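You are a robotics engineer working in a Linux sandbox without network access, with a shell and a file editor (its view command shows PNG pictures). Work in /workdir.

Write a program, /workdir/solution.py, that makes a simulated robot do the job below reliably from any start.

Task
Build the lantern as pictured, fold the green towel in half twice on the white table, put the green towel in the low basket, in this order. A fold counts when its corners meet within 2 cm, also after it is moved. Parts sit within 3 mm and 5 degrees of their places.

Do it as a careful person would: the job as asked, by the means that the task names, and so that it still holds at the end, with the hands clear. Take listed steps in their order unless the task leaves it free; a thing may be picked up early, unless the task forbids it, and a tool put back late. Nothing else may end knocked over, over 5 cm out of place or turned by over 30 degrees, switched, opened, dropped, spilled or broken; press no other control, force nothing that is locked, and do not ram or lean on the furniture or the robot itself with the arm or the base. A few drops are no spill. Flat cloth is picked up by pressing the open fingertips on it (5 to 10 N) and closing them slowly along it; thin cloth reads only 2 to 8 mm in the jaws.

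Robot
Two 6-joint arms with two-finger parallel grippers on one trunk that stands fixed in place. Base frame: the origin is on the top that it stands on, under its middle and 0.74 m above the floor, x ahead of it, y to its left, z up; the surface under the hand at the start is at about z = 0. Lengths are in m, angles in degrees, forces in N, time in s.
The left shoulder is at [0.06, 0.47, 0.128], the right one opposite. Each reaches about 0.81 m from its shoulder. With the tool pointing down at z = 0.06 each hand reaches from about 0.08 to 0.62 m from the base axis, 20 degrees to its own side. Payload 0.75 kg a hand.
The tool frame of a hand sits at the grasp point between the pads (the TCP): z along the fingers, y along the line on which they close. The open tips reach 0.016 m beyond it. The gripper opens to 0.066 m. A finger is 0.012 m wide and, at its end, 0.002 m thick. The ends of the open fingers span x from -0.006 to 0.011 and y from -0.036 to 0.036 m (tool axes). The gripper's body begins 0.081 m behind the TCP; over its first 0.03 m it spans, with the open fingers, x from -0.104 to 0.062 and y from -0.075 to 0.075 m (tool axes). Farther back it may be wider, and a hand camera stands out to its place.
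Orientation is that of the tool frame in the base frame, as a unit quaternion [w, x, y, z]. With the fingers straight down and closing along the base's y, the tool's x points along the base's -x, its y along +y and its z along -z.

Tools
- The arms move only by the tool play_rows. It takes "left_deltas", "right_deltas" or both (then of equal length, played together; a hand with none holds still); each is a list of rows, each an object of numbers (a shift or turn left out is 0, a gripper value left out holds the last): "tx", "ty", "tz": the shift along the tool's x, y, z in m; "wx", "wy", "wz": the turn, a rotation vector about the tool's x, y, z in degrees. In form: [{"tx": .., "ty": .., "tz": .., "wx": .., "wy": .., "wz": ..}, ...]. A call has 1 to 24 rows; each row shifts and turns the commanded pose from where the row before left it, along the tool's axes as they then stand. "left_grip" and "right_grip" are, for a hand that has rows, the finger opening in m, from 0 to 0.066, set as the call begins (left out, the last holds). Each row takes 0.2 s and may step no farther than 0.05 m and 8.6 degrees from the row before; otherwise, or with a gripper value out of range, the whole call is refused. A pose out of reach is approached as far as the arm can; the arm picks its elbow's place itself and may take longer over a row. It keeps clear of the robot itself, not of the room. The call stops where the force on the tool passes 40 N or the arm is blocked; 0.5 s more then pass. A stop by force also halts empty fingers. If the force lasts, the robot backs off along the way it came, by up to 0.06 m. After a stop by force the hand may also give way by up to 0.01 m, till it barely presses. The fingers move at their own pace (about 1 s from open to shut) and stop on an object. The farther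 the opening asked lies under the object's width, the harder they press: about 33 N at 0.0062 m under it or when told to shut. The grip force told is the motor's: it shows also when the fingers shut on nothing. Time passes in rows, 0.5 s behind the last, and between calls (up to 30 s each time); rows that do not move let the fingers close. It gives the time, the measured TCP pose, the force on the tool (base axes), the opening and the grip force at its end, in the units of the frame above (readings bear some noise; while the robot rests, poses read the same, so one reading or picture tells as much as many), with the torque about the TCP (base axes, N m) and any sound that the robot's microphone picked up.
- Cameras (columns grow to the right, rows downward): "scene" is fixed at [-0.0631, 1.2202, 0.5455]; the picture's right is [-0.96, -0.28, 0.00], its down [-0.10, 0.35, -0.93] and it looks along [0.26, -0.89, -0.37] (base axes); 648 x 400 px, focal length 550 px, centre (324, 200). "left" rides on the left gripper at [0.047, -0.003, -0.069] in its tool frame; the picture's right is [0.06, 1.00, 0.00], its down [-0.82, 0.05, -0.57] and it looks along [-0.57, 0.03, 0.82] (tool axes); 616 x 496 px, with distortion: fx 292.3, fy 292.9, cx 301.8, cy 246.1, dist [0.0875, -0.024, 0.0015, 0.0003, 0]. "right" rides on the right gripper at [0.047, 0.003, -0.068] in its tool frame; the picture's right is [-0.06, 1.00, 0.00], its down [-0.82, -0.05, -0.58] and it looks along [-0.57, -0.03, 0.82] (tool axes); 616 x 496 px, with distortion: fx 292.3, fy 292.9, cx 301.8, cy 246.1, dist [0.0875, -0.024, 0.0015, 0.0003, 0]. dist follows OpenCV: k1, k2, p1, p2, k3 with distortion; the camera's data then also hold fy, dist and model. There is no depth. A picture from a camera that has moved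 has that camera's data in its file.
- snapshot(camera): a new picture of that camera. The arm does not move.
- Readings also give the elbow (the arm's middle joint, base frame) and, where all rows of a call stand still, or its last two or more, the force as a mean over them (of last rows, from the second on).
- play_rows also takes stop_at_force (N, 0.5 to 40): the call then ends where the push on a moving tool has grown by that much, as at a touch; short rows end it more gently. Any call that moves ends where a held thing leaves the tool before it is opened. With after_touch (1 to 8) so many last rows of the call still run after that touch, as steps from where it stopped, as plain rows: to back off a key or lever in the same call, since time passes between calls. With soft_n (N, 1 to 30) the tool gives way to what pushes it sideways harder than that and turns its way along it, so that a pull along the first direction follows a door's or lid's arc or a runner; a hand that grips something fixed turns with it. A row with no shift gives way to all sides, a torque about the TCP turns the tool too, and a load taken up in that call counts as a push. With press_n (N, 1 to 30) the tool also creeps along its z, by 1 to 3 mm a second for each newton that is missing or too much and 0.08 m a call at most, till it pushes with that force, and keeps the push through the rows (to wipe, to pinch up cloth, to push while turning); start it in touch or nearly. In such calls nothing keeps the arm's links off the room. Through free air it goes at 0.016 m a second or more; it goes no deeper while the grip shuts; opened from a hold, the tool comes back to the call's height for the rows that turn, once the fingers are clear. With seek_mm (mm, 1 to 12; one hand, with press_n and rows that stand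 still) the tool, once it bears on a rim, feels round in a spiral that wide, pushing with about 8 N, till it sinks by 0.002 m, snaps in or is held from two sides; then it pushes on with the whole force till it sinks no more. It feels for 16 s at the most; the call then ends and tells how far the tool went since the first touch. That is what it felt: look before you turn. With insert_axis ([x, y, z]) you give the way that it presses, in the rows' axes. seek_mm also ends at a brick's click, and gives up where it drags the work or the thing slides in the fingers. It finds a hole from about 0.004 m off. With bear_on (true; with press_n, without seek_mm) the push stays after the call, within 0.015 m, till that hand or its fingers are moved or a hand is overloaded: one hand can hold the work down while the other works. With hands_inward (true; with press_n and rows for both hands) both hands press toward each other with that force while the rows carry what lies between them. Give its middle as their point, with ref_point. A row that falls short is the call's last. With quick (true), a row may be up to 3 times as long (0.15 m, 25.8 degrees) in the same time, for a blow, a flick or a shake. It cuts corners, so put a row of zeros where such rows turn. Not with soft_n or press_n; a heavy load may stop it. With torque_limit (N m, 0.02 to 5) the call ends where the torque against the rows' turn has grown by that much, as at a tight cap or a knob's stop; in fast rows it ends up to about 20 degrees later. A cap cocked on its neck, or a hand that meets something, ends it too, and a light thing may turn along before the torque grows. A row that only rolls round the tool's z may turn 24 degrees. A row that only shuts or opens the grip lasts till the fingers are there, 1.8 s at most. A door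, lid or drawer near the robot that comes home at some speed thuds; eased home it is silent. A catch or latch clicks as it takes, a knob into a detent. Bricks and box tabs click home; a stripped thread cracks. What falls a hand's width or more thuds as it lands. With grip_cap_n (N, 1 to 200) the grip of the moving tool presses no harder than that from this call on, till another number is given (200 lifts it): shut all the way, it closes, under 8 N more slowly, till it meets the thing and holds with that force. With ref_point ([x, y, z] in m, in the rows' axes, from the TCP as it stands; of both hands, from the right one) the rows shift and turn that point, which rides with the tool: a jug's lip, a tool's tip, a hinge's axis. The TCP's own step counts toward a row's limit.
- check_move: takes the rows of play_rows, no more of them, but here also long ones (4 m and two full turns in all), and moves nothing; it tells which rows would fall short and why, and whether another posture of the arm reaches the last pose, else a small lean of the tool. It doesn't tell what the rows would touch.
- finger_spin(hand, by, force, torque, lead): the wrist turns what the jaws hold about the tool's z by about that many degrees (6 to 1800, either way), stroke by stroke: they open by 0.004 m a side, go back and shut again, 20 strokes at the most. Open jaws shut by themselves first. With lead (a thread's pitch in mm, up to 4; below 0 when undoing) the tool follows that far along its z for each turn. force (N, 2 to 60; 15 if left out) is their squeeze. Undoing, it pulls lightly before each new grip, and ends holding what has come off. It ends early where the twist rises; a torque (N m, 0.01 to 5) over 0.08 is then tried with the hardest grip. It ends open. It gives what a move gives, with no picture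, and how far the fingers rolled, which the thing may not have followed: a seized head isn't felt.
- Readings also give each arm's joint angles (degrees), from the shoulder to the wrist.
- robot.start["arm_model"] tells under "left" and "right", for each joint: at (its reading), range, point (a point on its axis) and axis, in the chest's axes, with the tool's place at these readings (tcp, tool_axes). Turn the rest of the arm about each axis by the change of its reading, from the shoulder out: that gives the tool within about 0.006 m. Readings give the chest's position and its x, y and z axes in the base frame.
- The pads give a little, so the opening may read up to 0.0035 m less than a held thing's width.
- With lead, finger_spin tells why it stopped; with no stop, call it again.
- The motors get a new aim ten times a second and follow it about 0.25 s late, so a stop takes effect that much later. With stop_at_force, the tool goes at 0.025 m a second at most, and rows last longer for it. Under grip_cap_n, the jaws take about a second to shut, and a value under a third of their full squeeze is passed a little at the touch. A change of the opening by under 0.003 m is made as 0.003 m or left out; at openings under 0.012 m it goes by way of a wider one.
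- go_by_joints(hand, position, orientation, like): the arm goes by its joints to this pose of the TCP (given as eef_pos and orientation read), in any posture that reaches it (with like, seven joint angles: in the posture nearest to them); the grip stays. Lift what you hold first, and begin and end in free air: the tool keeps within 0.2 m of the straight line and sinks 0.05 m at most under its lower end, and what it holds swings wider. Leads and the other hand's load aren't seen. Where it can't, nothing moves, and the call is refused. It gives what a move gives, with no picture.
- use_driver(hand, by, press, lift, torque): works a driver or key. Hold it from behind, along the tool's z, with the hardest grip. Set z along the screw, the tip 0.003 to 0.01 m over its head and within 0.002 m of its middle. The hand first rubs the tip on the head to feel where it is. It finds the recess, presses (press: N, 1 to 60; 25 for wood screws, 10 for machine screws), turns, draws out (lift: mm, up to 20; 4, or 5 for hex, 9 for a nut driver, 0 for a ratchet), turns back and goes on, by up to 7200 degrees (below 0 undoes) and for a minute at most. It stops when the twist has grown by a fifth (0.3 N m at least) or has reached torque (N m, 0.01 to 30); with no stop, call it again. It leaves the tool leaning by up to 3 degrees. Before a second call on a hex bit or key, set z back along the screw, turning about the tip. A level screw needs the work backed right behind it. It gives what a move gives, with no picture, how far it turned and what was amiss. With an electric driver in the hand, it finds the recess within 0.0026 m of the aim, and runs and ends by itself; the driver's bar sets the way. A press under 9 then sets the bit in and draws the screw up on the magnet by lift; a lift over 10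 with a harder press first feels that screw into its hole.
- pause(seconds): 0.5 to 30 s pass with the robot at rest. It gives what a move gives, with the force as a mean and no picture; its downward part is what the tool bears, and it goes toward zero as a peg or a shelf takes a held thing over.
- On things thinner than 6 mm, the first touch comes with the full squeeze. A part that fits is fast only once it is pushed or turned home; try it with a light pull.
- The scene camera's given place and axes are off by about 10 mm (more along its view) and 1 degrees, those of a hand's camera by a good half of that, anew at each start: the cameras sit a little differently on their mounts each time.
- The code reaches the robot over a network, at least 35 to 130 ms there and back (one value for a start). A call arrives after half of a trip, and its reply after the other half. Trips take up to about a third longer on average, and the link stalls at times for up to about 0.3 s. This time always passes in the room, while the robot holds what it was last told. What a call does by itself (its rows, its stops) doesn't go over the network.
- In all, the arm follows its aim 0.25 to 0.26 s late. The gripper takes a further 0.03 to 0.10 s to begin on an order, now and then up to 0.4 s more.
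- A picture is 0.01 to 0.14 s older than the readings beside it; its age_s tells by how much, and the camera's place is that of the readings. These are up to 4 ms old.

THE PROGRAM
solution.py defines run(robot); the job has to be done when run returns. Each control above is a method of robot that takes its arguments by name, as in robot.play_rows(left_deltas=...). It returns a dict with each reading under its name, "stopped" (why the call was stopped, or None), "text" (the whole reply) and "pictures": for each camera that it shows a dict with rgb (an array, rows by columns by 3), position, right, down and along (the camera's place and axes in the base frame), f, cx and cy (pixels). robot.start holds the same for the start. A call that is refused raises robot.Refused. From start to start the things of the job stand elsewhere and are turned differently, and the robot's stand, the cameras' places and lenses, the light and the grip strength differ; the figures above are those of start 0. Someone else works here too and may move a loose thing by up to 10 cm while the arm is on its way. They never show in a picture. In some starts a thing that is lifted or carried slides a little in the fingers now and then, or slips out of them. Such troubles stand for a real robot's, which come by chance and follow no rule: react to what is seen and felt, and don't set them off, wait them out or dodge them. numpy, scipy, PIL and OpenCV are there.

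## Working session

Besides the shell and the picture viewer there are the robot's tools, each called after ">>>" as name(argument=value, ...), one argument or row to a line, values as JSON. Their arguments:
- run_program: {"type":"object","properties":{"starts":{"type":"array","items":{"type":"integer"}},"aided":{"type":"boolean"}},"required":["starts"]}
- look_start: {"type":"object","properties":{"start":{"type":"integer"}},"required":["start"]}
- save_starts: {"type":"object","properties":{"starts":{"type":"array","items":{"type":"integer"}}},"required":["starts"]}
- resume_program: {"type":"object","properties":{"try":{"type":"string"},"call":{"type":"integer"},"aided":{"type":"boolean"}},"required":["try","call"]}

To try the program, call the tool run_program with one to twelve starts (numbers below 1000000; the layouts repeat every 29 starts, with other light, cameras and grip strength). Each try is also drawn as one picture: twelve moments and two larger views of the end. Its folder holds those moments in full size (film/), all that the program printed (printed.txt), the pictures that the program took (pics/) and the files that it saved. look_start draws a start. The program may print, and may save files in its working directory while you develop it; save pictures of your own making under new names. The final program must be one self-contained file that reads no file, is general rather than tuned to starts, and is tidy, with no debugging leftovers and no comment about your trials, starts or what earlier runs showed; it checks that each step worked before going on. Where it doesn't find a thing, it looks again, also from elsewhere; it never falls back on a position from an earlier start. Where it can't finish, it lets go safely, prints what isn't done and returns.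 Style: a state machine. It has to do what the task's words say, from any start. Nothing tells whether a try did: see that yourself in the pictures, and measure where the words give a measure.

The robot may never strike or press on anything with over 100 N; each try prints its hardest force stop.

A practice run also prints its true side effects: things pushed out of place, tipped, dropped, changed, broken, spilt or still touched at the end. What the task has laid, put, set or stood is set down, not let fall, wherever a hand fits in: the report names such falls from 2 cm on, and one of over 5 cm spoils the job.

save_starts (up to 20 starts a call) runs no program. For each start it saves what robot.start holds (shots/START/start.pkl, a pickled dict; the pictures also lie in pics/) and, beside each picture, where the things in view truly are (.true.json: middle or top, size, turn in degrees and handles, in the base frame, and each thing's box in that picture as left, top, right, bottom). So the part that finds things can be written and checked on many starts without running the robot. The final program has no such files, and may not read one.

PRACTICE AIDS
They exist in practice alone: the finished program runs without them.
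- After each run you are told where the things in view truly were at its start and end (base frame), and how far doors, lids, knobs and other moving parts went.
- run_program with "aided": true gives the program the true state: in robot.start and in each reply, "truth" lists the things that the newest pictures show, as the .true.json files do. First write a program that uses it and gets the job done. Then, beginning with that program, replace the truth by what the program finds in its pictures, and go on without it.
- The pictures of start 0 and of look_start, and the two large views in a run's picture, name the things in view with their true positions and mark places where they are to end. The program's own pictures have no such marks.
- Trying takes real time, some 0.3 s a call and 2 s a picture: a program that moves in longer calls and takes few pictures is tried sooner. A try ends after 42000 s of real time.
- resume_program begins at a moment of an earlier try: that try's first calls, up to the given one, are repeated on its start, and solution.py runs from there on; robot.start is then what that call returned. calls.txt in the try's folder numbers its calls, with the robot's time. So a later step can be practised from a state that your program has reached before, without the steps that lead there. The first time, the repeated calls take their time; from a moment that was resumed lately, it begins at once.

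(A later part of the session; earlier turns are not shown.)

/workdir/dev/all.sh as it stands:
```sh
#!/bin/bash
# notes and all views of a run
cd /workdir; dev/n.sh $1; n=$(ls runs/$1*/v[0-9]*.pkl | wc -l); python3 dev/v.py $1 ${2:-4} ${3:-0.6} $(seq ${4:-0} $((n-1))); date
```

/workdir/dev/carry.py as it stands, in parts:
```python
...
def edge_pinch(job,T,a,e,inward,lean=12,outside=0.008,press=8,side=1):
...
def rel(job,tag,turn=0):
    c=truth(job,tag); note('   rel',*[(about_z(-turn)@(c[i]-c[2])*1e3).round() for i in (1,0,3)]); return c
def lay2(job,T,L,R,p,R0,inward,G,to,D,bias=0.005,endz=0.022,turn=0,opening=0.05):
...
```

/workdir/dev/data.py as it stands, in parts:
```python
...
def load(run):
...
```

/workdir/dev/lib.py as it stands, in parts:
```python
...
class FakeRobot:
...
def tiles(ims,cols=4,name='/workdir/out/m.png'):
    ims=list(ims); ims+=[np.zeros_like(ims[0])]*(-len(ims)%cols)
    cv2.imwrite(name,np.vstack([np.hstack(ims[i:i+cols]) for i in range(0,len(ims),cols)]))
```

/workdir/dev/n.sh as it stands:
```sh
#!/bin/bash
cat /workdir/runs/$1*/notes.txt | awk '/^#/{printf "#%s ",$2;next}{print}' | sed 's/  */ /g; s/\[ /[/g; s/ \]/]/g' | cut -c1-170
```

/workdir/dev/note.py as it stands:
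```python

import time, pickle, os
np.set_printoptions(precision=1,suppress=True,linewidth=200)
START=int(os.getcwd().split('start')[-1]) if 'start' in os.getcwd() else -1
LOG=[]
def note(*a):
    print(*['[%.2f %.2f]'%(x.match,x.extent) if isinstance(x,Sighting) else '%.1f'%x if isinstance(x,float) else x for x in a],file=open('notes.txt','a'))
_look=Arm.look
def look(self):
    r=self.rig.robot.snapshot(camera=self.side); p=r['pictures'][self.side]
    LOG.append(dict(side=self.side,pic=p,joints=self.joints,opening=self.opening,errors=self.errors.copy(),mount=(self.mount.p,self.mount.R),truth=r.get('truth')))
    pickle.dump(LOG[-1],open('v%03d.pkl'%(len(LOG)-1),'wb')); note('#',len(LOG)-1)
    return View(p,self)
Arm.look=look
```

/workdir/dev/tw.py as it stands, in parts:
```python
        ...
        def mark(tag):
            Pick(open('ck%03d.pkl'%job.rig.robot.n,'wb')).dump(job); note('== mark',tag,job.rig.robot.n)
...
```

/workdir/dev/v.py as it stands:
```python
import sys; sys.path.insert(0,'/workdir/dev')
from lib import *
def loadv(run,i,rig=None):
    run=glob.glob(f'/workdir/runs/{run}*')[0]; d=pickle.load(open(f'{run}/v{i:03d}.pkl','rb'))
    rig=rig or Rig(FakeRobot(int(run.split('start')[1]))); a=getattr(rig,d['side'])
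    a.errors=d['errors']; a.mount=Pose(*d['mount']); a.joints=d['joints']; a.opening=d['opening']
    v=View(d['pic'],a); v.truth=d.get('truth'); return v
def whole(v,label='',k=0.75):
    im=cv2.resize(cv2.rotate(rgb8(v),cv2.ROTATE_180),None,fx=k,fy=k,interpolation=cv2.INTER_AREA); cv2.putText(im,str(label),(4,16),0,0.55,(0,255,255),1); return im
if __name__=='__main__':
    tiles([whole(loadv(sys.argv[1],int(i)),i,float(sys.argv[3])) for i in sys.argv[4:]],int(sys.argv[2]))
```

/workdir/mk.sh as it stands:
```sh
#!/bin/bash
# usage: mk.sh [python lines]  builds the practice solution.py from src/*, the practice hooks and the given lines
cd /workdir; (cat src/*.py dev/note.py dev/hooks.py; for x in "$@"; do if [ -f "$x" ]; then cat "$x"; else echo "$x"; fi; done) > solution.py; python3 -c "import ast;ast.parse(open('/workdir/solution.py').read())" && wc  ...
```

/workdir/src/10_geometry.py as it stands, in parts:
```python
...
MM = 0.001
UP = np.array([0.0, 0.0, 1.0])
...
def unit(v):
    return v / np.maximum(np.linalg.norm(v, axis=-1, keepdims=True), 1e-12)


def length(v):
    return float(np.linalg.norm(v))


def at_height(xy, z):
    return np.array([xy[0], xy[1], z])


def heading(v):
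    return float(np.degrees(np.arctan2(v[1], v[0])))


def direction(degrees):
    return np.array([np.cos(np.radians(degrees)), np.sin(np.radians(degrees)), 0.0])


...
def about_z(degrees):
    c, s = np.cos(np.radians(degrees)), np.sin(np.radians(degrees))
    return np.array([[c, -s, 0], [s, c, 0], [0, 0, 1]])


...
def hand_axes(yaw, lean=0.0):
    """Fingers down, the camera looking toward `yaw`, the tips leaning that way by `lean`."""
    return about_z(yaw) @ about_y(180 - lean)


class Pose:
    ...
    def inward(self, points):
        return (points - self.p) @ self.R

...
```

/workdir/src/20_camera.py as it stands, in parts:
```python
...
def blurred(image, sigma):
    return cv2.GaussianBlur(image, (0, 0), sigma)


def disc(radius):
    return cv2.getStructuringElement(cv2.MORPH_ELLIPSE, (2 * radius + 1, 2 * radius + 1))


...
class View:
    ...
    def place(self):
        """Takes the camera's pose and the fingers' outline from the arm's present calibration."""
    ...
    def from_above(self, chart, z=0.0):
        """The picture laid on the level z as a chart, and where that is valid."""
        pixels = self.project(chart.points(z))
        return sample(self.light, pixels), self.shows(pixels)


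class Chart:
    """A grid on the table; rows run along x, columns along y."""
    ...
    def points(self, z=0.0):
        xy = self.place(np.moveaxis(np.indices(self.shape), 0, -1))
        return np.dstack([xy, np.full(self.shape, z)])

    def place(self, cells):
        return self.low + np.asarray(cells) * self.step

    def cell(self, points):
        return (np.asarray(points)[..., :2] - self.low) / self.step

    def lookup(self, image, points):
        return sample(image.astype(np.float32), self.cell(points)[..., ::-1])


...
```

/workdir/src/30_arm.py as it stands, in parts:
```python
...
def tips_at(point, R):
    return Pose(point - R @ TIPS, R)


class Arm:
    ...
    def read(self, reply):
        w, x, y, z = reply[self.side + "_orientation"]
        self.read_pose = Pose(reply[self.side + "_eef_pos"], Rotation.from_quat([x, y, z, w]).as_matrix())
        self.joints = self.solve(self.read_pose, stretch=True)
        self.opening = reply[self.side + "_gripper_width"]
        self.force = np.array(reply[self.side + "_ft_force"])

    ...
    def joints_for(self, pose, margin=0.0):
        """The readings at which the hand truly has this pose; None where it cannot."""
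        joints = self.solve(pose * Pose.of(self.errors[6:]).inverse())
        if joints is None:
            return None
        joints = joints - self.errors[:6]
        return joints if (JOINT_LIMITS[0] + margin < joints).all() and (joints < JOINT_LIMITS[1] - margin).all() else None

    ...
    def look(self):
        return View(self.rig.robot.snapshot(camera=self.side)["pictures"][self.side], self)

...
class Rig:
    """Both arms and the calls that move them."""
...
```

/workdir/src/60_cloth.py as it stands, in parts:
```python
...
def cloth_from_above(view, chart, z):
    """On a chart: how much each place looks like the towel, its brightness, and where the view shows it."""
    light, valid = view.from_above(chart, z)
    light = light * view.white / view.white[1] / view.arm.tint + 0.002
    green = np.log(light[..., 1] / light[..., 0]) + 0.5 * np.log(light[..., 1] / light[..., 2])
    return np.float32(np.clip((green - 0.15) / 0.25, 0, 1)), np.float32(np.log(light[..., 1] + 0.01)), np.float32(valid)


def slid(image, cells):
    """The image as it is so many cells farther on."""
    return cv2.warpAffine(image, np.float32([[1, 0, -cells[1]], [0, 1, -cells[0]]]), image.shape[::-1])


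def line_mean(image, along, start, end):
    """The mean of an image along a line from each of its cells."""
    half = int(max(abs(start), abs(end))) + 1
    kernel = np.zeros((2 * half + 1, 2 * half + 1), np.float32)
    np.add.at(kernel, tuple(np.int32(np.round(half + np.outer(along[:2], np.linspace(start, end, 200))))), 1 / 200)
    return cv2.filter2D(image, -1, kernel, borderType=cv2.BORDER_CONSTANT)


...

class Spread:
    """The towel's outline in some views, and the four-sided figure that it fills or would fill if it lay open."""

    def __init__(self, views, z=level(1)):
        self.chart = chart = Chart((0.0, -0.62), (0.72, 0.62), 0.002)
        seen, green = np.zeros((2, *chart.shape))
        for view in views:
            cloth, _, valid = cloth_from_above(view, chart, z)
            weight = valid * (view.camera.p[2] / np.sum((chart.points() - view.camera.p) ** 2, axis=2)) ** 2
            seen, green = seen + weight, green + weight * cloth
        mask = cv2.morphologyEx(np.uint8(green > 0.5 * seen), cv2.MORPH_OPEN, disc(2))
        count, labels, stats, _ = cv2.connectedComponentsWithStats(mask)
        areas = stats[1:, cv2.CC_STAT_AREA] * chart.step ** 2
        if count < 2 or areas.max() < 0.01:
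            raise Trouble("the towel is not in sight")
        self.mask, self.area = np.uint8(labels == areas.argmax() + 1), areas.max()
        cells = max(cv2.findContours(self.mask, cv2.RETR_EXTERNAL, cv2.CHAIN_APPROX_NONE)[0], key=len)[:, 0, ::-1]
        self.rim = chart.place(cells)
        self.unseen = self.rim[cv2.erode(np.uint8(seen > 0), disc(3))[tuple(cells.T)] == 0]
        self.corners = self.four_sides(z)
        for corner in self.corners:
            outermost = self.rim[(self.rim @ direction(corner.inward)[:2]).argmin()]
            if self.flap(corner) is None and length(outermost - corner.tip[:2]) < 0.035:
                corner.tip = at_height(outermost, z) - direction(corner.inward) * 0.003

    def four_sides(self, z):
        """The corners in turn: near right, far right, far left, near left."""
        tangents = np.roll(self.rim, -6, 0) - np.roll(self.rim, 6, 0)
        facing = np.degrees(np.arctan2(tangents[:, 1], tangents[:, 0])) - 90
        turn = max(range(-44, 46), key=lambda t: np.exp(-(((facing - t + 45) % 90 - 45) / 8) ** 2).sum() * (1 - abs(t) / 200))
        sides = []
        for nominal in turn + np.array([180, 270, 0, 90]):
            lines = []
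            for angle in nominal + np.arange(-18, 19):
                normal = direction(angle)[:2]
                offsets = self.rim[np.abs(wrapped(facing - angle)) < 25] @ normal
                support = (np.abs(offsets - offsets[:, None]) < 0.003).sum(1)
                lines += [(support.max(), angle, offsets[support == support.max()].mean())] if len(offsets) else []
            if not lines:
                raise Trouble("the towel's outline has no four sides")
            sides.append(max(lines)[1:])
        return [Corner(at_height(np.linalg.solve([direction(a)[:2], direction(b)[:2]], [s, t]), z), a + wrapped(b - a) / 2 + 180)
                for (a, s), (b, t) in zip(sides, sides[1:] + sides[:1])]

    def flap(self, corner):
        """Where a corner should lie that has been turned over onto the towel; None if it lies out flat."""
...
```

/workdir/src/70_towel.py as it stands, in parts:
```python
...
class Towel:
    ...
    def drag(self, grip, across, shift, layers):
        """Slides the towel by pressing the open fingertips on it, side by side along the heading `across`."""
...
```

View /workdir/out/m.png

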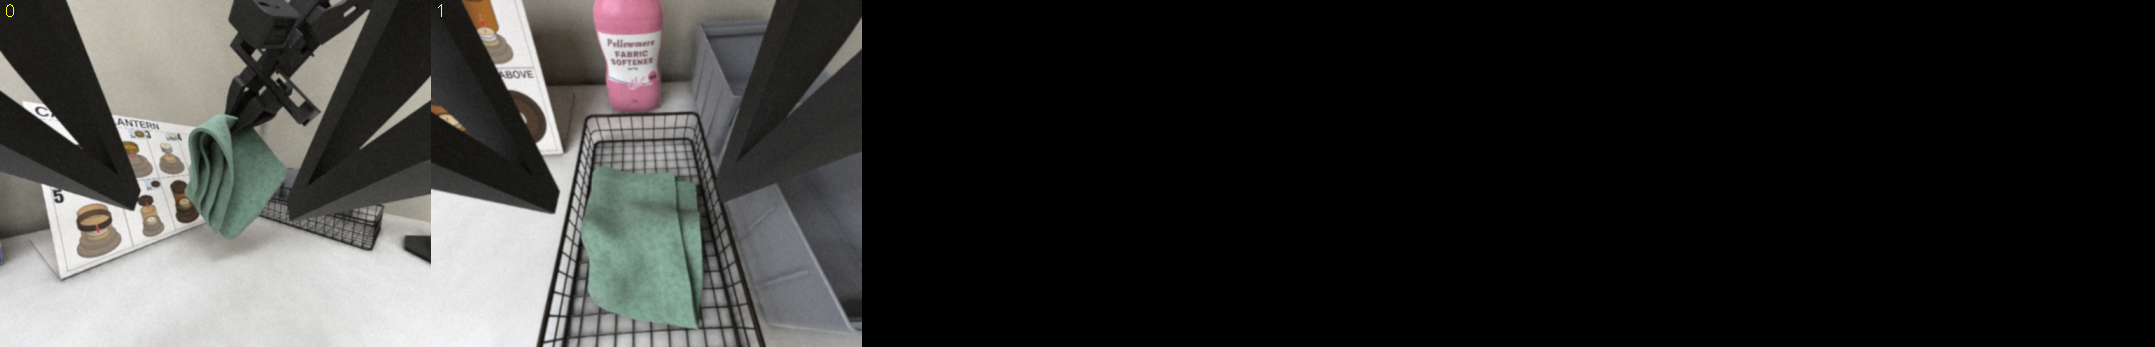

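```bash
cd /workdir; cat > dev/e10.py <<'E'
RESUME=('053_start107',272)
@experiment
def PATCH(job,T,L,R,mark):
    c=job.c; t=rel(job,'start')
    e=np.array([0.446-0.038,0.014,0]); inward=-90
    p,R0=edge_pinch(job,T,R,e,inward,outside=0.006); rel(job,'taken'); R.look(); mark('taken')
    lay2(job,T,L,R,p,R0,inward,np.array([0.403-0.113+0.01,-0.461+0.035,0]),-1,0.21,bias=0.0)
E
./mk.sh dev/tw.py dev/carry.py dev/e10.py
```

```text
1739 solution.py
```

>>> resume_program(
  try="053_start107",
  call=272,
  aided=true,
)

```text
start 107: the program ran to its end; ended at 440 s after 1 calls; force stops 0; side effects: none; picture: runs/062_start107/film.png
truly, at the start (base frame, m): lantern foot middle [0.299, 0.406, 0.015], turned 133.0 degrees; lantern cup middle [0.338, 0.16, 0.007], turned 165.0 degrees; lantern tealight middle [0.367, 0.3, 0.009], turned 78.0 degrees; lantern glass middle [0.567, 0.192, 0.035], turned 173.0 degrees; lantern band middle [0.455, 0.354, 0.008], turned 94.0 degrees; lantern crown middle [0.441, 0.171, 0.013], turned -93.0 degrees; green towel middle [0.384, -0.1, 0.004], its own corners [[0.233, -0.323, 0.003], [0.384, -0.21, 0.008], [0.521, 0.132, 0.003], [0.42, -0.044, 0.008]], 82% lying open; white table top [0.35, -0.1, 0.0], turned -90.0 degrees; low basket top [0.397, -0.458, 0.004], turned -91.0 degrees; leaflet middle [0.645, -0.099, 0.133], turned -88.0 degrees; laundry powder box middle [0.7, 0.25, 0.118], turned -90.0 degrees; low basket middle [0.397, -0.458, 0.034], turned -91.0 degrees
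truly, at the end (base frame, m): lantern foot middle [0.3, 0.405, 0.015], turned 133.0 degrees; lantern glass middle [0.3, 0.405, 0.059], turned -157.0 degrees; lantern band middle [0.3, 0.404, 0.032], turned 98.0 degrees; lantern crown middle [0.299, 0.405, 0.1], turned -61.0 degrees; green towel middle [0.375, -0.1, 0.013], its own corners [[0.441, 0.007, 0.011], [0.429, 0.02, 0.008], [0.437, 0.017, 0.003], [0.421, 0.011, 0.025]], 28% lying open; white table top [0.35, -0.1, 0.0], turned -90.0 degrees; low basket top [0.397, -0.458, 0.004], turned -91.0 degrees; low basket middle [0.397, -0.458, 0.034], turned -91.0 degrees; leaflet middle [0.645, -0.099, 0.133], turned -88.0 degrees
```

```bash
cd /workdir; dev/all.sh 062 4 0.55 | tail -18
```

```text
TRUTH start 441,7,11 429,20,8 437,17,3 421,11,25 | out 292,14,13 317,-209,10 460,-208,4 437,17,3 top 39.0 open 0.28
 rel [-8. 3. 5.] [4. -10. 8.] [-16. -6. 22.]
TROUBLE the right hand cannot reach [0.4 -0. 0.1]
== end None call 273 real 0
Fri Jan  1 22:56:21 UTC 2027ls: cannot access 'runs/062*/v[0-9]*.pkl': No such file or directory
Traceback (most recent call last):
  File "/workdir/dev/v.py", line 11, in <module>
    tiles([whole(loadv(sys.argv[1],int(i)),i,float(sys.argv[3])) for i in sys.argv[4:]],int(sys.argv[2]))
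    ~~~~~^^^^^^^^^^^^^^^^^^^^^^^^^^^^^^^^^^^^^^^^^^^^^^^^^^^^^^^^^^^^^^^^^^^^^^^^^^^^^^^^^^^^^^^^^^^^^^^^
  File "/workdir/dev/lib.py", line 19, in tiles
    ims=list(ims); ims+=[np.zeros_like(ims[0])]*(-len(ims)%cols)
                                       ~~~^^^
IndexError: list index out of range
```

View /workdir/out/m.png

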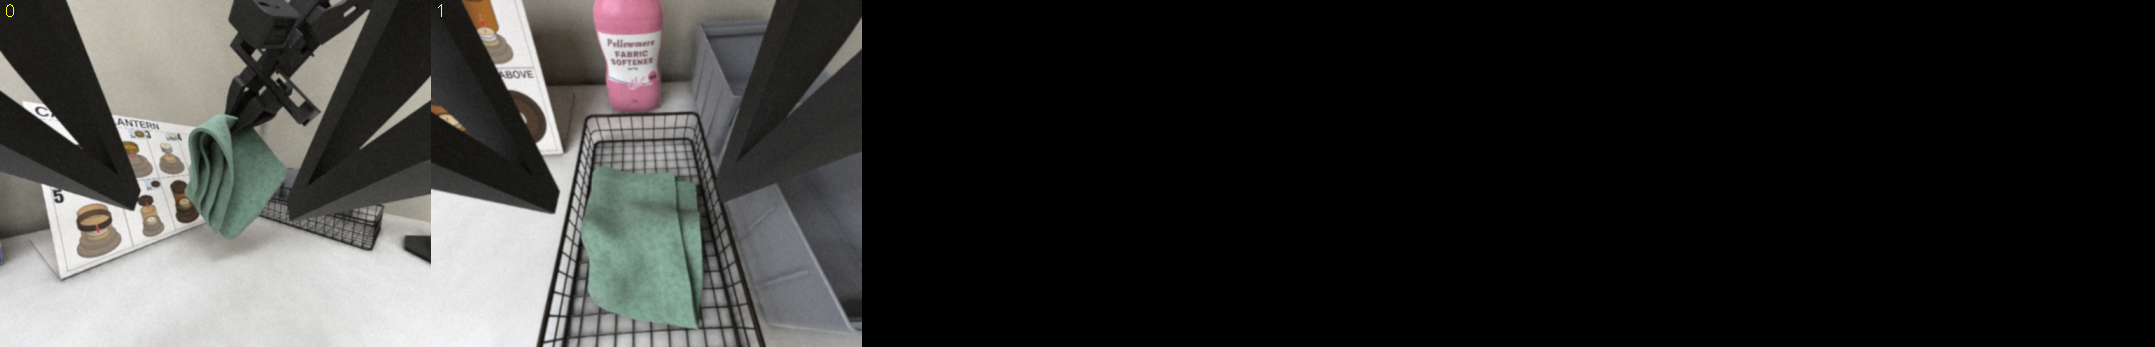

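```bash
cd /workdir; cat > dev/e10.py <<'E'
RESUME=('053_start107',272)
@experiment
def PATCH(job,T,L,R,mark):
    T.drag(np.array([0.395,-0.10,0]),90,np.array([-0.07,-0.1,0]),5); t=rel(job,'start'); mark('near')
    e=t[2]+np.array([0.009-0.038,-0.003,0]); inward=-90
    p,R0=edge_pinch(job,T,R,e,inward,outside=0.006); rel(job,'taken'); R.look(); mark('taken')
    lay2(job,T,L,R,p,R0,inward,np.array([0.403-0.113+0.01,-0.461+0.035,0]),-1,0.21,bias=0.0)
E
./mk.sh dev/tw.py dev/carry.py dev/e10.py; python3 - <<'E'
import sys; sys.path.insert(0,'/workdir/dev')
from lib import *
rig=Rig(FakeRobot(107)); a=rig.right
for p in ((0.34,-0.11,0.07),(0.34,-0.11,0.0),(0.34,-0.23,0.32),(0.51,-0.426,0.32),(0.3,-0.426,0.02)):
  print(a.joints_for(tips_at(np.array(p),hand_axes(-90 if p[1]>-0.4 else -1,12)@about_z(-90))))
E
```

```text
1739 solution.py
[55.1  30.43 74.16 -6.85 85.32 56.26]
[55.1  35.32 79.82 -7.08 74.86 57.55]
None
[  6.66  15.44  48.98  -1.63 103.68 -82.89]
[ 13.62 -15.13 147.52  -5.11  36.09 -71.55]
```

>>> resume_program(
  try="053_start107",
  call=272,
  aided=true,
)

```text
start 107: the program ran to its end; ended at 494 s after 37 calls; force stops 0; side effects: none; picture: runs/063_start107/film.png
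truly, at the start (base frame, m): lantern foot middle [0.299, 0.406, 0.015], turned 133.0 degrees; lantern cup middle [0.338, 0.16, 0.007], turned 165.0 degrees; lantern tealight middle [0.367, 0.3, 0.009], turned 78.0 degrees; lantern glass middle [0.567, 0.192, 0.035], turned 173.0 degrees; lantern band middle [0.455, 0.354, 0.008], turned 94.0 degrees; lantern crown middle [0.441, 0.171, 0.013], turned -93.0 degrees; green towel middle [0.384, -0.1, 0.004], its own corners [[0.233, -0.323, 0.003], [0.384, -0.21, 0.008], [0.521, 0.132, 0.003], [0.42, -0.044, 0.008]], 82% lying open; white table top [0.35, -0.1, 0.0], turned -90.0 degrees; low basket top [0.397, -0.458, 0.004], turned -91.0 degrees; leaflet middle [0.645, -0.099, 0.133], turned -88.0 degrees; laundry powder box middle [0.7, 0.25, 0.118], turned -90.0 degrees; low basket middle [0.397, -0.458, 0.034], turned -91.0 degrees
truly, at the end (base frame, m): lantern foot middle [0.3, 0.405, 0.015], turned 133.0 degrees; lantern glass middle [0.3, 0.405, 0.059], turned -157.0 degrees; lantern band middle [0.3, 0.404, 0.032], turned 98.0 degrees; lantern crown middle [0.299, 0.405, 0.1], turned -61.0 degrees; green towel middle [0.365, -0.442, 0.018], its own corners [[0.261, -0.376, 0.02], [0.248, -0.389, 0.014], [0.261, -0.376, 0.01], [0.252, -0.401, 0.033]], 26% lying open; white table top [0.35, -0.1, 0.0], turned -90.0 degrees; low basket top [0.397, -0.458, 0.004], turned -91.0 degrees; low basket middle [0.397, -0.458, 0.034], turned -91.0 degrees; parts bin middle [0.395, -0.66, 0.063], turned -90.0 degrees; lid middle [0.7, -0.45, 0.249], turned -90.0 degrees; fabric softener middle [0.7, -0.45, 0.132], turned -90.0 degrees; parts bin middle [0.65, -0.66, 0.063], turned -90.0 degrees
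```

```bash
cd /workdir; rm out/m.png; dev/all.sh 063 4 0.55 | tail -18
```

```text
 rel [-9. 3. 5.] [3. -10. 8.] [-16. -7. 22.]
== mark near 282
#0 down [-0.3 1.5 0.1] [0.1 2.1 6.8]
pressed [-0.2 1.7 -0.1] [-0.8 1.3 11.9]
#1 shut [4.2 -1.5 3.7] [-2.4 -5.3 9.7] 13.2
TRUTH taken 369,-95,42 363,-93,42 360,-88,26 349,-105,53 | out 240,-64,30 254,-287,11 396,-287,4 369,-88,10 top 53.0 open 0.25
 rel [3. -5. 16.] [9. -7. 16.] [-11. -17. 27.]
#2 == mark taken 291
TRUTH hanging 368,-221,369 360,-217,369 358,-212,352 345,-226,379 | out 251,-174,338 288,-279,143 400,-243,188 388,-163,155 top 379.0 open 0.11
9.6
#3 TRUTH over 503,-383,367 498,-399,371 489,-399,347 504,-408,379 | out 439,-488,324 537,-490,189 534,-356,189 454,-360,155 top 379.0 open 0.12
#4 TRUTH half 396,-382,161 391,-398,164 383,-398,140 398,-407,173 | out 369,-386,33 343,-496,119 525,-482,18 518,-370,46 top 173.0 open 0.17
#5 TRUTH down 288,-380,68 285,-395,71 277,-395,46 292,-404,80 | out 276,-389,30 260,-515,32 482,-495,20 472,-372,38 top 80.0 open 0.24
9.2 [3.5 -0.3 -0.2]
TRUTH released 261,-376,21 248,-389,15 261,-376,11 252,-401,34 | out 248,-389,15 261,-525,25 483,-496,19 473,-373,38 top 43.0 open 0.26
 rel [-13. 13. 4.] [0. 0. 10.] [-25. 9. 23.]
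#6 == end None call 309 real 0
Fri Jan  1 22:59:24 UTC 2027
```

View /workdir/out/m.png

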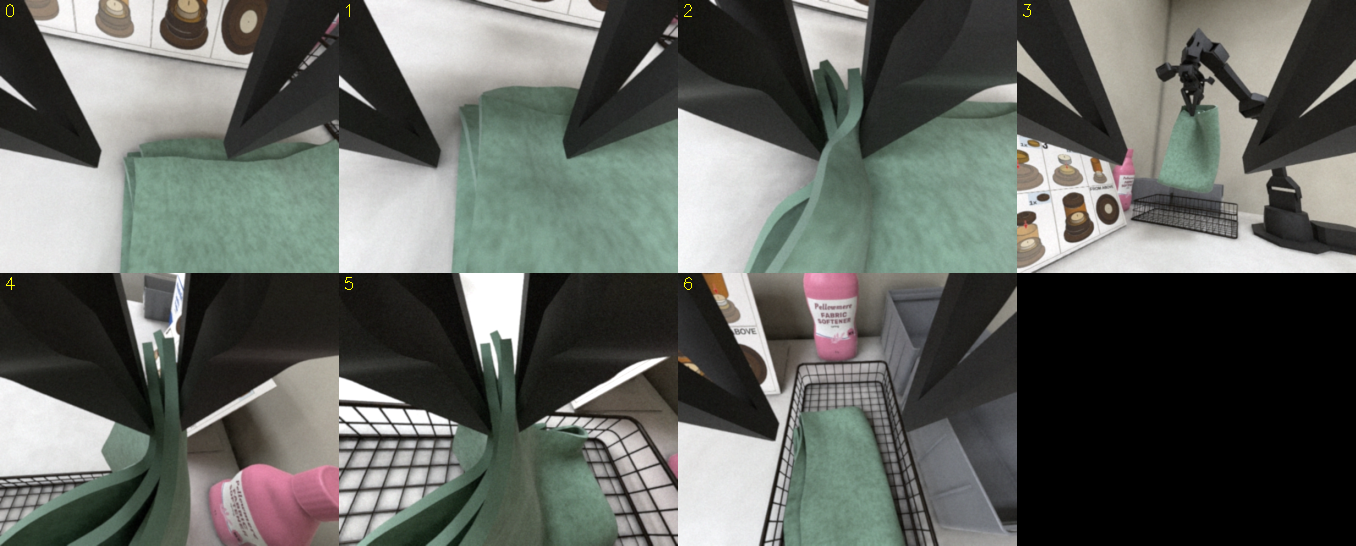

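```bash
cd /workdir; cat dev/e3.py; for r in 036 050 051; do echo "--- $r"; dev/n.sh $r | head -42; done; sed -n '/^def PATCH/,$p' runs/050*/solution.py 2>/dev/null | tail -12;  ls runs/050* | head -20 | tr '\n' ' '; sed -n '/^def hand_hull/,/^class/p' src/50_lantern.py; python3 - <<'E'
import json,glob,numpy as np
B=[]
for s in range(29):
    f=sorted(glob.glob(f'/workdir/shots/{s}/**/*scene*.true.json',recursive=True))[0]
    d=json.load(open(f)); th=d if isinstance(d,list) else d.get('things',d)
    b=[t for t in th if t['name']=='low basket' and 'top' in t]
    B+=[(s,*b[0]['top'][:2],*b[0]['size'],b[0]['yaw'])] if b else []
print(np.array(B)[:,3:5].min(0),np.array(B)[:,3:5].max(0),len(B)); print([(b[0],b[1],b[2]) for b in B if b[2]>-0.43])
E
```

```text
RESUME=('034_start107',152)
@experiment
def PATCH(job,T,L,R,mark):
    s=T.look_over(); c=s.corners
    T.park(R)
    got=T.take(L,s.flap(c[3])); truth(job,'taken')
    m=unit(at_height(c[3].tip-got.tip,0)); h=length(c[3].tip-got.tip)/2; R0=L.target.R
    L.play(track(L,[(at_height((c[3].tip+got.tip)/2-m*0.015,h-0.025),R0),(at_height(c[3].tip-m*0.065,0.035),turned(direction(heading(m)+90)*15)@R0)],[6,7])); truth(job,'over')
    T.release(L); truth(job,'released'); mark('unfolded')
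    s=T.look_over(); c=s.corners; mid=np.mean([k.tip for k in c],axis=0)
    u=unit(c[2].tip+c[3].tip-c[0].tip-c[1].tip)
    T.drag((c[2].tip+c[3].tip)/2-u*0.03,heading(c[2].tip-c[3].tip),at_height([0.335,-0.015]-mid[:2],0),1); truth(job,'dragged')
    s=T.look_over(); job.c=s.corners; job.f1=s.flap(s.corners[1]); mark('spread2')
--- 036
#0 #1 #2 spread 1067.8 [238.5 -326.5] [537.1 -321.3] [529.3 127.] [246.3 122.]
#3 corner [429.5 -50.2] 184.5 94.5 0.89 0.88
 touch 0.0 [0.5 -1.5 0.7] [1.7 -2. 1.9]
 touch 3.0 [0.6 -1.6 -0.4] [-0.8 1.4 5.]
take left touch 4.6 5.0 shut [-0.1 -0.7 6.3] w 4.3 lean 14.0
TRUTH taken 233,-323,3 384,-210,8 521,132,3 418,-43,8 | out 342,55,12 233,-323,3 410,-316,14 521,132,3 top 22.0 open 0.80
TRUTH over 233,-323,3 384,-210,8 521,132,3 294,75,33 | out 267,104,22 233,-323,3 410,-316,14 521,132,3 top 35.0 open 0.90
TRUTH released 233,-323,3 384,-210,8 521,132,3 228,127,5 | out 228,127,5 233,-323,3 410,-316,14 521,132,3 top 18.0 open 0.94
== mark unfolded 174
#4 #5 #6 spread 1244.6 [240. -327.7] [537. -317.3] [529.3 129.] [240. 123.9]
 touch 0.0 [-1. -1. 0.7] [1.2 -0.8 2.6]
 touch 3.0 [-0.9 -1. -1.1] [1.4 -1.8 4.3]
dragged left 0 [2.5 -2.2 0.5] [5.5 -5.9 2.1]
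TRUTH dragged 233,-259,3 369,-129,8 470,223,3 179,191,6 | out 179,191,6 233,-259,3 403,-233,14 470,223,3 top 18.0 open 0.94
#7 #8 #9 #10 spread 1250.2 [240.4 -259.9] [536.6 -223.6] [482.7 215.4] [191.5 205.2]
== mark spread2 200
== end None call 200 real 0
--- 050
way left 0.0 0 0 36
#0 corner [379.3 -133.2] 21.2 -71.8 0.82 0.86
take left touch 7.0 3.5 shut [-0.5 -1.4 7.3] w 4.0 lean 36.0
way right 0.0 0 0 21
#1 corner [238.4 -259.9] 456.5 369.5 0.60 0.81
take right touch 1.6 10.7 shut [0. 1.1 1.7] w 5.0 lean 21.0
TRUTH taken 231,-248,15 368,-130,18 474,210,3 184,188,5 | out 184,188,5 231,-248,15 438,-183,6 474,210,3 top 20.0 open 0.91
== mark taken 215
TRUTH apex 210,-54,232 479,8,222 474,210,3 184,188,5 | out 184,188,5 210,-54,232 502,-16,5 474,210,3 top 232.0 open 0.54
[-10.5 -212.4 213.4] [3.5 -245.2 217.3] 1.7 5.0
TRUTH down 202,111,61 469,205,35 474,215,3 183,187,7 | out 183,187,7 206,-27,19 505,-6,4 474,215,3 top 61.0 open 0.51
[-5.1 -10.2 24.] [13.5 -77.8 47.2] 1.7 5.0
#2 #3 TRUTH released 183,192,8 465,218,7 474,214,3 182,188,3 | out 183,192,8 207,-29,18 505,-7,3 474,214,3 top 21.0 open 0.52
== mark fold1 224
#4 == end None call 228 real 0
--- 051
#0 #1 #2 spread 676.0 [210.1 -32.3] [514.3 -11.9] [483.9 210.3] [191.8 190.]
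== mark seen 234
way 318.5 36
#3 corner [194.8 191.] 354.5 273.5 0.68 0.85
take left touch 3.3 19.1 shut [0.4 -1.1 3.2] w 3.0 lean 36.0
way 409.5 38
#4 corner [212.1 -31.3] 454.5 361.5 0.99 0.92
take right touch 4.0 10.3 shut [2.6 -0.8 4.] w 4.0 lean 38.0
TRUTH taken 185,188,16 463,218,8 471,216,3 185,188,3 | out 185,188,3 210,-24,16 501,-9,4 471,216,3 top 30.0 open 0.50
== mark taken2 247
TRUTH apex 321,184,138 463,218,8 472,216,3 316,175,131 | out 312,208,20 334,-19,36 502,-8,4 472,216,3 top 139.0 open 0.31
TRUTH down 459,206,47 467,219,8 476,216,3 459,189,50 | out 336,209,17 372,-13,19 509,-7,5 476,216,3 top 50.0 open 0.26
[-7.1 -11.9 38.6] [-15. 12.1 39.9] [-6.2 -1.9 0.8] [-7.9 -1.5 1.2] 2.0 4.0
#5 #6 TRUTH released 480,206,11 467,219,8 476,216,3 462,208,25 | out 332,208,14 369,-14,16 509,-7,4 476,216,3 top 45.0 open 0.27
== mark fold2 256
#7 #8 #9 == end None call 267 real 0
def PATCH(job,T,L,R,mark):
    c=job.c; c[3].tip=np.array([0.188,0.187,0.003])
    T.park(R); job.got={L:T.take(L,job.f1,inset=0.010)}; job.got[R]=T.take(R,c[0],inset=0.012); job.bottoms={L:c[2],R:c[3]}; truth(job,'taken'); mark('taken')
    direct(job,T,L,R,job.got,job.bottoms); mark('fold1'); T.look_at(np.array([0.34,0.1,0]))
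calls.txt ck215.pkl ck224.pkl ck228.pkl film film.png notes.txt pics printed.txt solution.py v000.pkl v001.pkl v002.pkl v003.pkl v004.pkl def hand_hull(opening):
    """Points on the outside of the hand, tool frame."""
    half = opening / 2 / MM
    fingers = [(x + (x - 2.5) * share * 1.3, side * (half + 3 + 19 * share), 16 - 44 * share)
               for x in (-6, 2.5, 11) for side in (1, -1) for share in (0, 0.25, 0.5, 1, 1.5)]
    body = [(x, y, -81) for x in (-35, 0, 35) for y in (-75, -40, 0, 40, 75)]
    ends = [(x, y, z) for x, z in ((-104, -81), (-70, -81), (45, -52), (66, -62)) for y in (-25, 0, 25)]
    return np.array(fingers + body + ends) * MM


def clearance(points, posts):
    """Least distance of points from upright posts (x, y, radius, height)."""
    aside = np.linalg.norm(points[:, None, :2] - posts[:, :2], axis=2) - posts[:, 2]
    above = points[:, 2:] - posts[:, 3]
    return np.where((aside > 0) & (above > 0), np.hypot(aside, above), np.maximum(aside, above)).min()


class Lantern:
[0.182 0.362] [0.182 0.362] 27
[(5, 0.384, -0.358), (10, 0.366, -0.256), (18, 0.39, -0.364), (19, 0.371, -0.259), (26, 0.35, -0.254)]
```

```bash
cd /workdir; cat dev/lib.py | head -30; cat > dev/t_basket.py <<'E'
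import sys; sys.path.insert(0,'/workdir/dev')
from v import *
ims=[]
for run,i in (('063',6),('056',3)):
    v=loadv(run,i); ch=Chart((0.15,-0.62),(0.65,-0.3),0.001)
    l,ok=v.from_above(ch,0.068); im=np.uint8(np.clip(l,0,1)**(1/2.2)*255)[...,::-1].copy(); im[~ok]//=3
    c=np.array([0.402,-0.460]); P=[c+about_z(-1)[:2,:2]@[a*0.181,b*0.091] for a,b in ((1,1),(1,-1),(-1,-1),(-1,1))]
    for p in P: cv2.circle(im,tuple(np.int32(ch.cell(p))[::-1].tolist()),2,(0,0,255),-1)
    ims.append(im[::-1,::-1].copy()); print(v.camera.p)
tiles(ims,2)
E
python3 dev/t_basket.py
```

```text
"""Loads src/* as a module-like namespace for offline work."""
import glob,pickle,sys,numpy as np
for _f in sorted(glob.glob('/workdir/src/*.py')):
    exec(compile(open(_f).read(),_f,'exec'),globals())
np.set_printoptions(precision=2,suppress=True,linewidth=200)
class FakeRobot:
    def __init__(s,n): s.start=pickle.load(open(f'/workdir/shots/{n%29}/start.pkl','rb'))
def rgb8(v,gain=0.8): return np.ascontiguousarray((np.clip(v.light*gain,0,1)**(1/2.2)*255).astype(np.uint8)[...,::-1])
def overlay(v,items,others=None,zoom=3,size=None):
    """items: [(shape,pose)] -> rotated crop round the first"""
    im=cv2.resize(rgb8(v),None,fx=zoom,fy=zoom,interpolation=cv2.INTER_CUBIC); box=None
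    for sh,p in items:
        o=Outline(v,sh,p,{k:q for k,q in (others or {}).items() if k is not sh}); ok=v.shows(o.pixels)
        for q,k in zip(o.pixels,ok): cv2.circle(im,tuple(np.int32((q+0.5)*zoom*8-4)),8,(0,255,0) if k else (255,0,0),-1,cv2.LINE_AA,3)
        if box is None: box=(o.pixels.min(0)+o.pixels.max(0))/2; half=size or max(60,int(np.ptp(o.pixels,axis=0).max()*0.65))
    c=cv2.getRectSubPix(im,(2*half*zoom,2*half*zoom),tuple(map(float,box*zoom)))
    return cv2.resize(cv2.rotate(c,cv2.ROTATE_180),(400,400),interpolation=cv2.INTER_AREA)
def tiles(ims,cols=4,name='/workdir/out/m.png'):
    ims=list(ims); ims+=[np.zeros_like(ims[0])]*(-len(ims)%cols)
    cv2.imwrite(name,np.vstack([np.hstack(ims[i:i+cols]) for i in range(0,len(ims),cols)]))
[ 0.3  -0.46  0.3 ]
[0.2  0.18 0.21]
```

View /workdir/out/m.png

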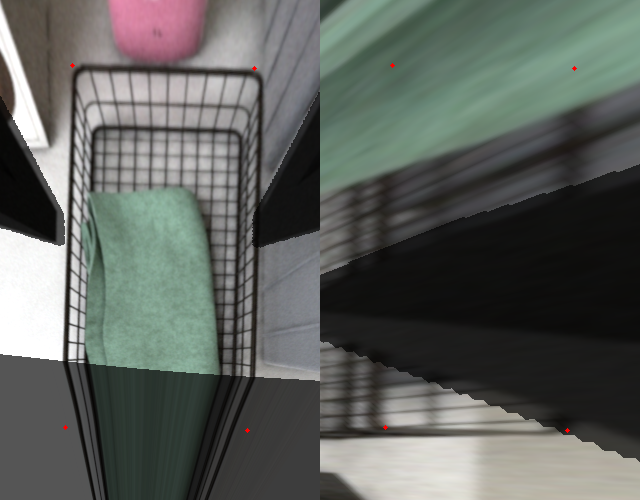

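```bash
cd /workdir; grep -h "relay2(" runs/04[0-9]*/solution.py | grep -v "^def" | sort | uniq -c | cut -c1-260; grep -h "^err\|released" runs/04[4-9]*/notes.txt | cut -c1-110 | sed 's/  */ /g' | head -24; python3 - <<'E'
import json,glob,numpy as np
for s in range(29):
    f=sorted(glob.glob(f'/workdir/shots/{s}/**/*scene*.true.json',recursive=True))[0]
    d=json.load(open(f)); th=d if isinstance(d,list) else d.get('things',d)
    b=[t for t in th if t['name']=='low basket' and 'top' in t]; t=[t for t in th if t['name']=='green towel'][0]
    c=np.array(t['own_corners'])[:,:2]
    if s in (0,1,2,3,4,5,6,10,18,19,26): print(s,b and b[0]['top'][:2],(c*1e3).astype(int).tolist())
E
sed -n '/def site/,/^    def /p' src/50_lantern.py; sed -n '/^class Lantern/,/def site/p' src/50_lantern.py | head -60
```

```text
      1     relay2(job,T,L,R,job.tops,job.bottoms,[[(0.25,0.19,9),(0.21,0.235,4)],[(0.2,0.215,2),(0.035,0.05,10)],[(0.01,0.028,3)]],0.004,mark=mark); mark('relaid')
TRUTH released 187,105,19 465,142,9 468,144,3 177,102,3 | out 177,102,3 213,-118,15 508,-77,3 468,144,3 top 21
err left [-4. 1. 5.]
err right [13. -3. 5.]
TRUTH released 187,102,16 459,147,12 468,146,3 177,103,3 | out 177,103,3 215,-120,13 509,-68,14 468,146,3 top 
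err left [-9. 3. 5.]
err right [14. -3. 5.]
TRUTH released 190,101,17 456,144,11 466,151,4 176,102,3 | out 176,102,3 218,-120,12 511,-65,7 466,151,4 top 2
err left [-3. 8. 5.]
err right [17. -5. 5.]
TRUTH released 176,102,31 456,150,9 466,152,3 175,103,3 | out 175,103,3 214,-112,18 509,-68,11 466,152,3 top 3
err left [-12. -3. 5.]
err right [12. -1. 5.]
TRUTH released 171,109,16 133,96,3 154,78,26 164,107,3 | out 133,96,3 188,-117,8 319,-99,19 293,128,4 top 44.0
TRUTH released 183,93,18 468,132,9 469,141,3 178,102,3 | out 178,102,3 212,-124,9 508,-83,3 469,141,3 top 21.0
err left [ 0. -8. 5.]
err right [ 10. -13. 5.]
0 [0.383, -0.454] [[274, -356], [409, -228], [504, 128], [426, -59]]
1 [0.365, -0.463] [[257, -337], [398, -212], [509, 139], [422, -44]]
2 [0.388, -0.462] [[229, -343], [350, -199], [408, 164], [349, -29]]
3 [0.398, -0.463] [[238, -346], [378, -221], [489, 130], [402, -53]]
4 [0.455, -0.468] [[269, -338], [411, -214], [526, 135], [437, -47]]
5 [0.384, -0.358] [[238, -246], [378, -121], [489, 230], [402, 47]]
6 [] [[237, -296], [378, -171], [489, 180], [402, -3]]
10 [0.366, -0.256] [[237, -146], [378, -21], [489, 330], [402, 147]]
18 [0.39, -0.364] [[238, -246], [378, -121], [489, 230], [402, 47]]
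19 [0.371, -0.259] [[235, -141], [385, -26], [519, 317], [420, 140]]
26 [0.35, -0.254] [[237, -146], [378, -21], [489, 330], [402, 147]]
    def site(self):
        """Where to build: a spot with room round it, in easy reach and well away from the towel."""
        spots = self.ground.chart.points().reshape(-1, 3)
        reach = np.linalg.norm(spots[:, :2] - self.arm.shoulder[:2], axis=1)
        gaps = np.min([np.linalg.norm(spots - place, axis=1) - shape.radius
                       for shape, place in self.places.items() if shape is not FOOT], axis=0) - FOOT.radius
        room = self.ground.room.ravel()
        merit = (2 * np.minimum(gaps, 0.045) + np.minimum(spots[:, 1] - self.ground.towel_side, 0.24) + 0.5 * np.minimum(room, 0.12)
                 - 0.3 * np.maximum(np.abs(reach - 0.32) - 0.05, 0))
        staying = np.linalg.norm(spots - self.places[FOOT], axis=1) < 0.005
        usable = (gaps > 0.015) & (room > 0.06) & (self.ground.bare_room.ravel() > 0.03) & (0.2 < reach) & (reach < 0.45)
        return spots[np.where(staying, merit + 0.015, np.where(usable, merit, -1)).argmax()]

    def pick(self, shape):
class Lantern:
    """The left arm's work: it finds the parts and fits them together one by one."""

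    def __init__(self, rig):
        self.rig, self.arm = rig, rig.left
        self.places = {}                   # where each loose part, and the foot, stands
        self.fitted = []                   # parts that sit on the foot
        self.views, self.ground = [], None
        self.held = None                   # pose of the part in the hand, tool frame
        self.taken_at = None               # the hand's pose when it took that part
        self.width, self.lean, self.tries = 0.0, 0.0, 0
        self.foot_lost = False

    def stack(self, foot=None):
        foot = self.places[FOOT] if foot is None else foot
        return {shape: Pose(foot + UP * SEAT[shape]) for shape in [FOOT] + self.fitted}

    def standing(self, but=None):
        things = {**{shape: Pose(place) for shape, place in self.places.items()}, **self.stack()}
        return {shape: pose for shape, pose in things.items() if shape is not but}

    def look_around(self, stations):
        views = []
        for bearing, reach, height, yaw, lean in stations:
            place = at_height(self.arm.shoulder + direction(bearing) * reach, height)
            self.arm.travel(Pose(place, hand_axes(bearing + yaw, lean)), CLEAR_HEIGHT, OPEN)
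            views.append(self.arm.look())
        return views

    def sightings_in(self, views, slack):
        for view in views:
            view.place()
        found = [sight(view, shape, Pose(place), self.standing(but=shape), slack, least=0.72)
                 for view in views for shape, place in self.places.items()]
        return [s for s in found if s and s.extent > 0.4 and colour_fits(s)]

    def survey(self):
        """Finds all parts and calibrates the left arm on them."""
        views = self.look_around(SURVEY)
        self.arm.get_to_know_camera(views)
        for slack, stations in ((0.06, []), (0.015, []), (0.015, SURVEY_AGAIN)):
            views += self.look_around(stations)
            for view in views:
                view.place()
            sightings = agreed([s for view in views for s in spot_parts(view, PARTS, slack)], 1.2 * slack)
            if len(sightings) < 6:
                raise Trouble("hardly any of the lantern's parts are in sight")
            self.places = calibrate([self.arm], sightings, {})
            if slack < 0.05 and len(self.places) == len(PARTS):
                self.views = views
                return
        raise Trouble("some of the lantern's parts are not in sight")

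    def calibrate_other_arm(self, arm):
        """The right arm looks at the same parts, so that both arms agree on where things are."""
        nearest = sorted(self.places.values(), key=lambda place: place[1])
        views = []
        for i, (bearing, reach, height, twist) in enumerate([(55, 0.33, 0.25, 0), (70, 0.45, 0.17, -35), (62, 0.56, 0.24, 35),
                                                             (50, 0.52, 0.27, -30), (72, 0.55, 0.16, 30), (65, 0.42, 0.30, 0),
                                                             (75, 0.28, 0.16, 30)]):
```

```bash
cd /workdir; cp src/60_cloth.py dev/old_60.py; cp src/70_towel.py dev/old_70.py; python3 - <<'E'
s=open('src/60_cloth.py').read()
a=s.index("class Spread:"); b=s.index("    def four_sides")
s=s[:a]+'''class Spread:
    """The towel's outline in some views, and the four-sided figure that it fills or would fill if it lay open."""

    def __init__(self, views, z):
        self.chart = chart = Chart((0.0, -0.62), (0.72, 0.62), 0.002)
        seen, green = np.zeros((2, *chart.shape))
        for view in views:
            cloth, _, valid = cloth_from_above(view, chart, z)
            weight = valid * (view.camera.p[2] / np.sum((chart.points() - view.camera.p) ** 2, axis=2)) ** 2
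            seen, green = seen + weight, green + weight * cloth
        mask = cv2.morphologyEx(np.uint8(green > 0.5 * seen), cv2.MORPH_OPEN, disc(2))
        count, labels, stats, _ = cv2.connectedComponentsWithStats(mask)
        areas = np.r_[0, stats[1:, cv2.CC_STAT_AREA]] * chart.step ** 2
        self.mask, self.area, self.z = np.uint8(labels == areas.argmax()), areas.max(), z
        cells = max(cv2.findContours(self.mask, cv2.RETR_EXTERNAL, cv2.CHAIN_APPROX_NONE)[0], key=len)[:, 0, ::-1]
        self.rim = chart.place(cells)
        self.unseen = self.rim[cv2.erode(np.uint8(seen > 0), disc(3))[tuple(cells.T)] == 0]

    def measure(self):
        """Finds the corners, the middle, the heading of the sides that run away from the robot, and the size."""
        self.corners = self.four_sides(self.z)
        for corner in self.corners:
            outermost = self.rim[(self.rim @ direction(corner.inward)[:2]).argmin()]
            if self.flap(corner) is None and length(outermost - corner.tip[:2]) < 0.035:
                corner.tip = at_height(outermost, self.z) - direction(corner.inward) * 0.003
        a, b, c, d = (at_height(corner.tip, 0) for corner in self.corners)
        self.middle, self.turn = (a + b + c + d) / 4, heading(b + c - a - d + np.cross(c + d - a - b, UP))
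        self.depth, self.width = length(b + c - a - d) / 2, length(c + d - a - b) / 2
        return self

    def leading_spot(self, way, margin):
        """The place on the towel that lies foremost when it slides this way, a margin inside its rim."""
        inside = cv2.distanceTransform(self.mask, cv2.DIST_L2, 5) * self.chart.step
        spots = self.middle + unit(way) * np.arange(0, 0.3, 0.005)[:, None]
        return spots[np.flatnonzero(np.r_[True, self.chart.lookup(inside, spots)[1:] >= margin]).max()]

'''+s[b:]
s+='''

class Basket:
    """The low wire basket: the middle of its floor and the heading of its long sides."""

    LENGTH, WIDTH, HEIGHT = 0.368, 0.188, 0.068    # of its rim
    FLOOR = 0.005

    def __init__(self, middle, turn):
        self.frame, self.middle, self.turn = Pose(middle, about_z(turn)), middle, turn

    def clearance(self, points):
        beyond = np.abs(self.frame.inward(points)) - [self.LENGTH / 2, self.WIDTH / 2, self.HEIGHT]
        return np.where(beyond.max(1) > 0, np.linalg.norm(np.maximum(beyond, 0), axis=1), beyond.max(1)).min()


def find_basket(views, near, turns=np.arange(-90, 90, 1.5)):
    """The basket near a place, by the dark wire of its rim; None unless it shows on at least three sides."""
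    chart = Chart(near - 0.42, near + 0.42, 0.003)
    wire, seen = np.zeros((2, *chart.shape), np.float32)
    for view in views:
        light, valid = view.from_above(chart, Basket.HEIGHT)
        bright = np.log(light[..., 1] + 0.02)
        valid = cv2.erode(np.uint8(valid), disc(2))
        wire += valid * np.clip(cv2.morphologyEx(bright, cv2.MORPH_BLACKHAT, disc(3)), 0, 1.2) * np.clip(1.5 - 5 * light[..., 1], 0, 1)
        seen += valid
    shown = np.float32(seen > 0)
    wire = blurred(wire / np.maximum(seen, 1), 0.6)
    best = (0.0, None, None)
    for turn in turns:
        sides = []
        for angle, long, apart in ((turn, Basket.LENGTH, Basket.WIDTH), (turn + 90, Basket.WIDTH, Basket.LENGTH)):
            half, out = (long / 2 - 0.015) / chart.step, direction(angle + 90) / chart.step
            total, count = (line_mean(image, direction(angle), -half, half) for image in (wire, shown))
            line = total / (count + 0.1)
            sides += [slid(line, out * way * apart / 2) - 0.5 * slid(line, out * way * (apart / 2 + 0.009)) for way in (1, -1)]
        merit = np.mean(sides, axis=0) + np.sort(sides, axis=0)[1]
        if merit.max() > best[0]:
            cell = np.unravel_index(merit.argmax(), merit.shape)
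            best = (merit.max(), Basket(at_height(chart.place(cell), 0), turn), sorted(side[cell] for side in sides))
    note("basket", best[1] and best[1].middle / MM, best[1] and best[1].turn, np.array(best[2] or [0]) * 100)
    return best[1] if best[1] and best[2][1] > 0.3 else None
'''
open('src/60_cloth.py','w').write(s)
E
cat > dev/t_basket.py <<'E'
import sys,time; sys.path.insert(0,'/workdir/dev')
from v import *
note=print
import lib; lib.note=print
for run,i in (('063',6),('056',6),('055',6),('054',6),('056',3),('063',3),('060',3),('036',0),('036',1),('036',2),('051',1),('053',0),('053',1)):
    v=loadv(run,i); t=time.time(); print(run,i,v.arm.side,v.camera.p,end=' '); find_basket([v],np.array([0.35,-0.35,0]))
print(time.time()-t)
E
python3 dev/t_basket.py
```

```text
063 6 right [ 0.3  -0.46  0.3 ] basket [ 395. -464.    0.] -1.5 [-0.   72.25 72.61 86.45]
056 6 right [ 0.3  -0.46  0.3 ] basket [ 395. -464.    0.] -1.5 [-0.   71.23 72.89 87.92]
055 6 right [ 0.33 -0.46  0.3 ] basket [ 395. -464.    0.] -1.5 [-0.   70.31 77.97 85.54]
054 6 right [ 0.33 -0.46  0.3 ] basket [ 344. -461.    0.] -6.0 [-0.   50.44 53.29 53.79]
056 3 left [0.2  0.18 0.21] basket [ 311. -386.    0.] -90.0 [ 0.   10.23 74.31 86.63]
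063 3 left [0.23 0.19 0.19] basket [ 407. -263.    0.] -1.5 [13.88 26.97 39.57 57.82]
060 3 left [0.2  0.18 0.21] basket [ 311. -383.    0.] -90.0 [ 0.    7.92 70.68 88.24]
036 0 left [0.3  0.16 0.32] basket [ 398. -455.    0.] -1.5 [ 0.   50.61 78.11 79.59]
036 1 right [ 0.29 -0.26  0.32] basket [ 479. -533.    0.] 87.0 [ 0.   19.43 24.06 69.24]
036 2 right [ 0.21 -0.31  0.32] basket [ 395. -542.    0.] 84.0 [ 0.   21.52 36.96 82.05]
051 1 right [ 0.29 -0.09  0.32] basket [ 350. -221.    0.] -85.5 [-0.    0.    0.   85.42]
053 0 right [ 0.33 -0.16  0.32] basket [323. -26.   0.] -84.0 [-0.    0.    5.07 74.17]
053 1 right [ 0.26 -0.23  0.32] basket [ 506. -161.    0.] 87.0 [ 1.33  7.44 10.71 58.  ]
3.30839467048645
```

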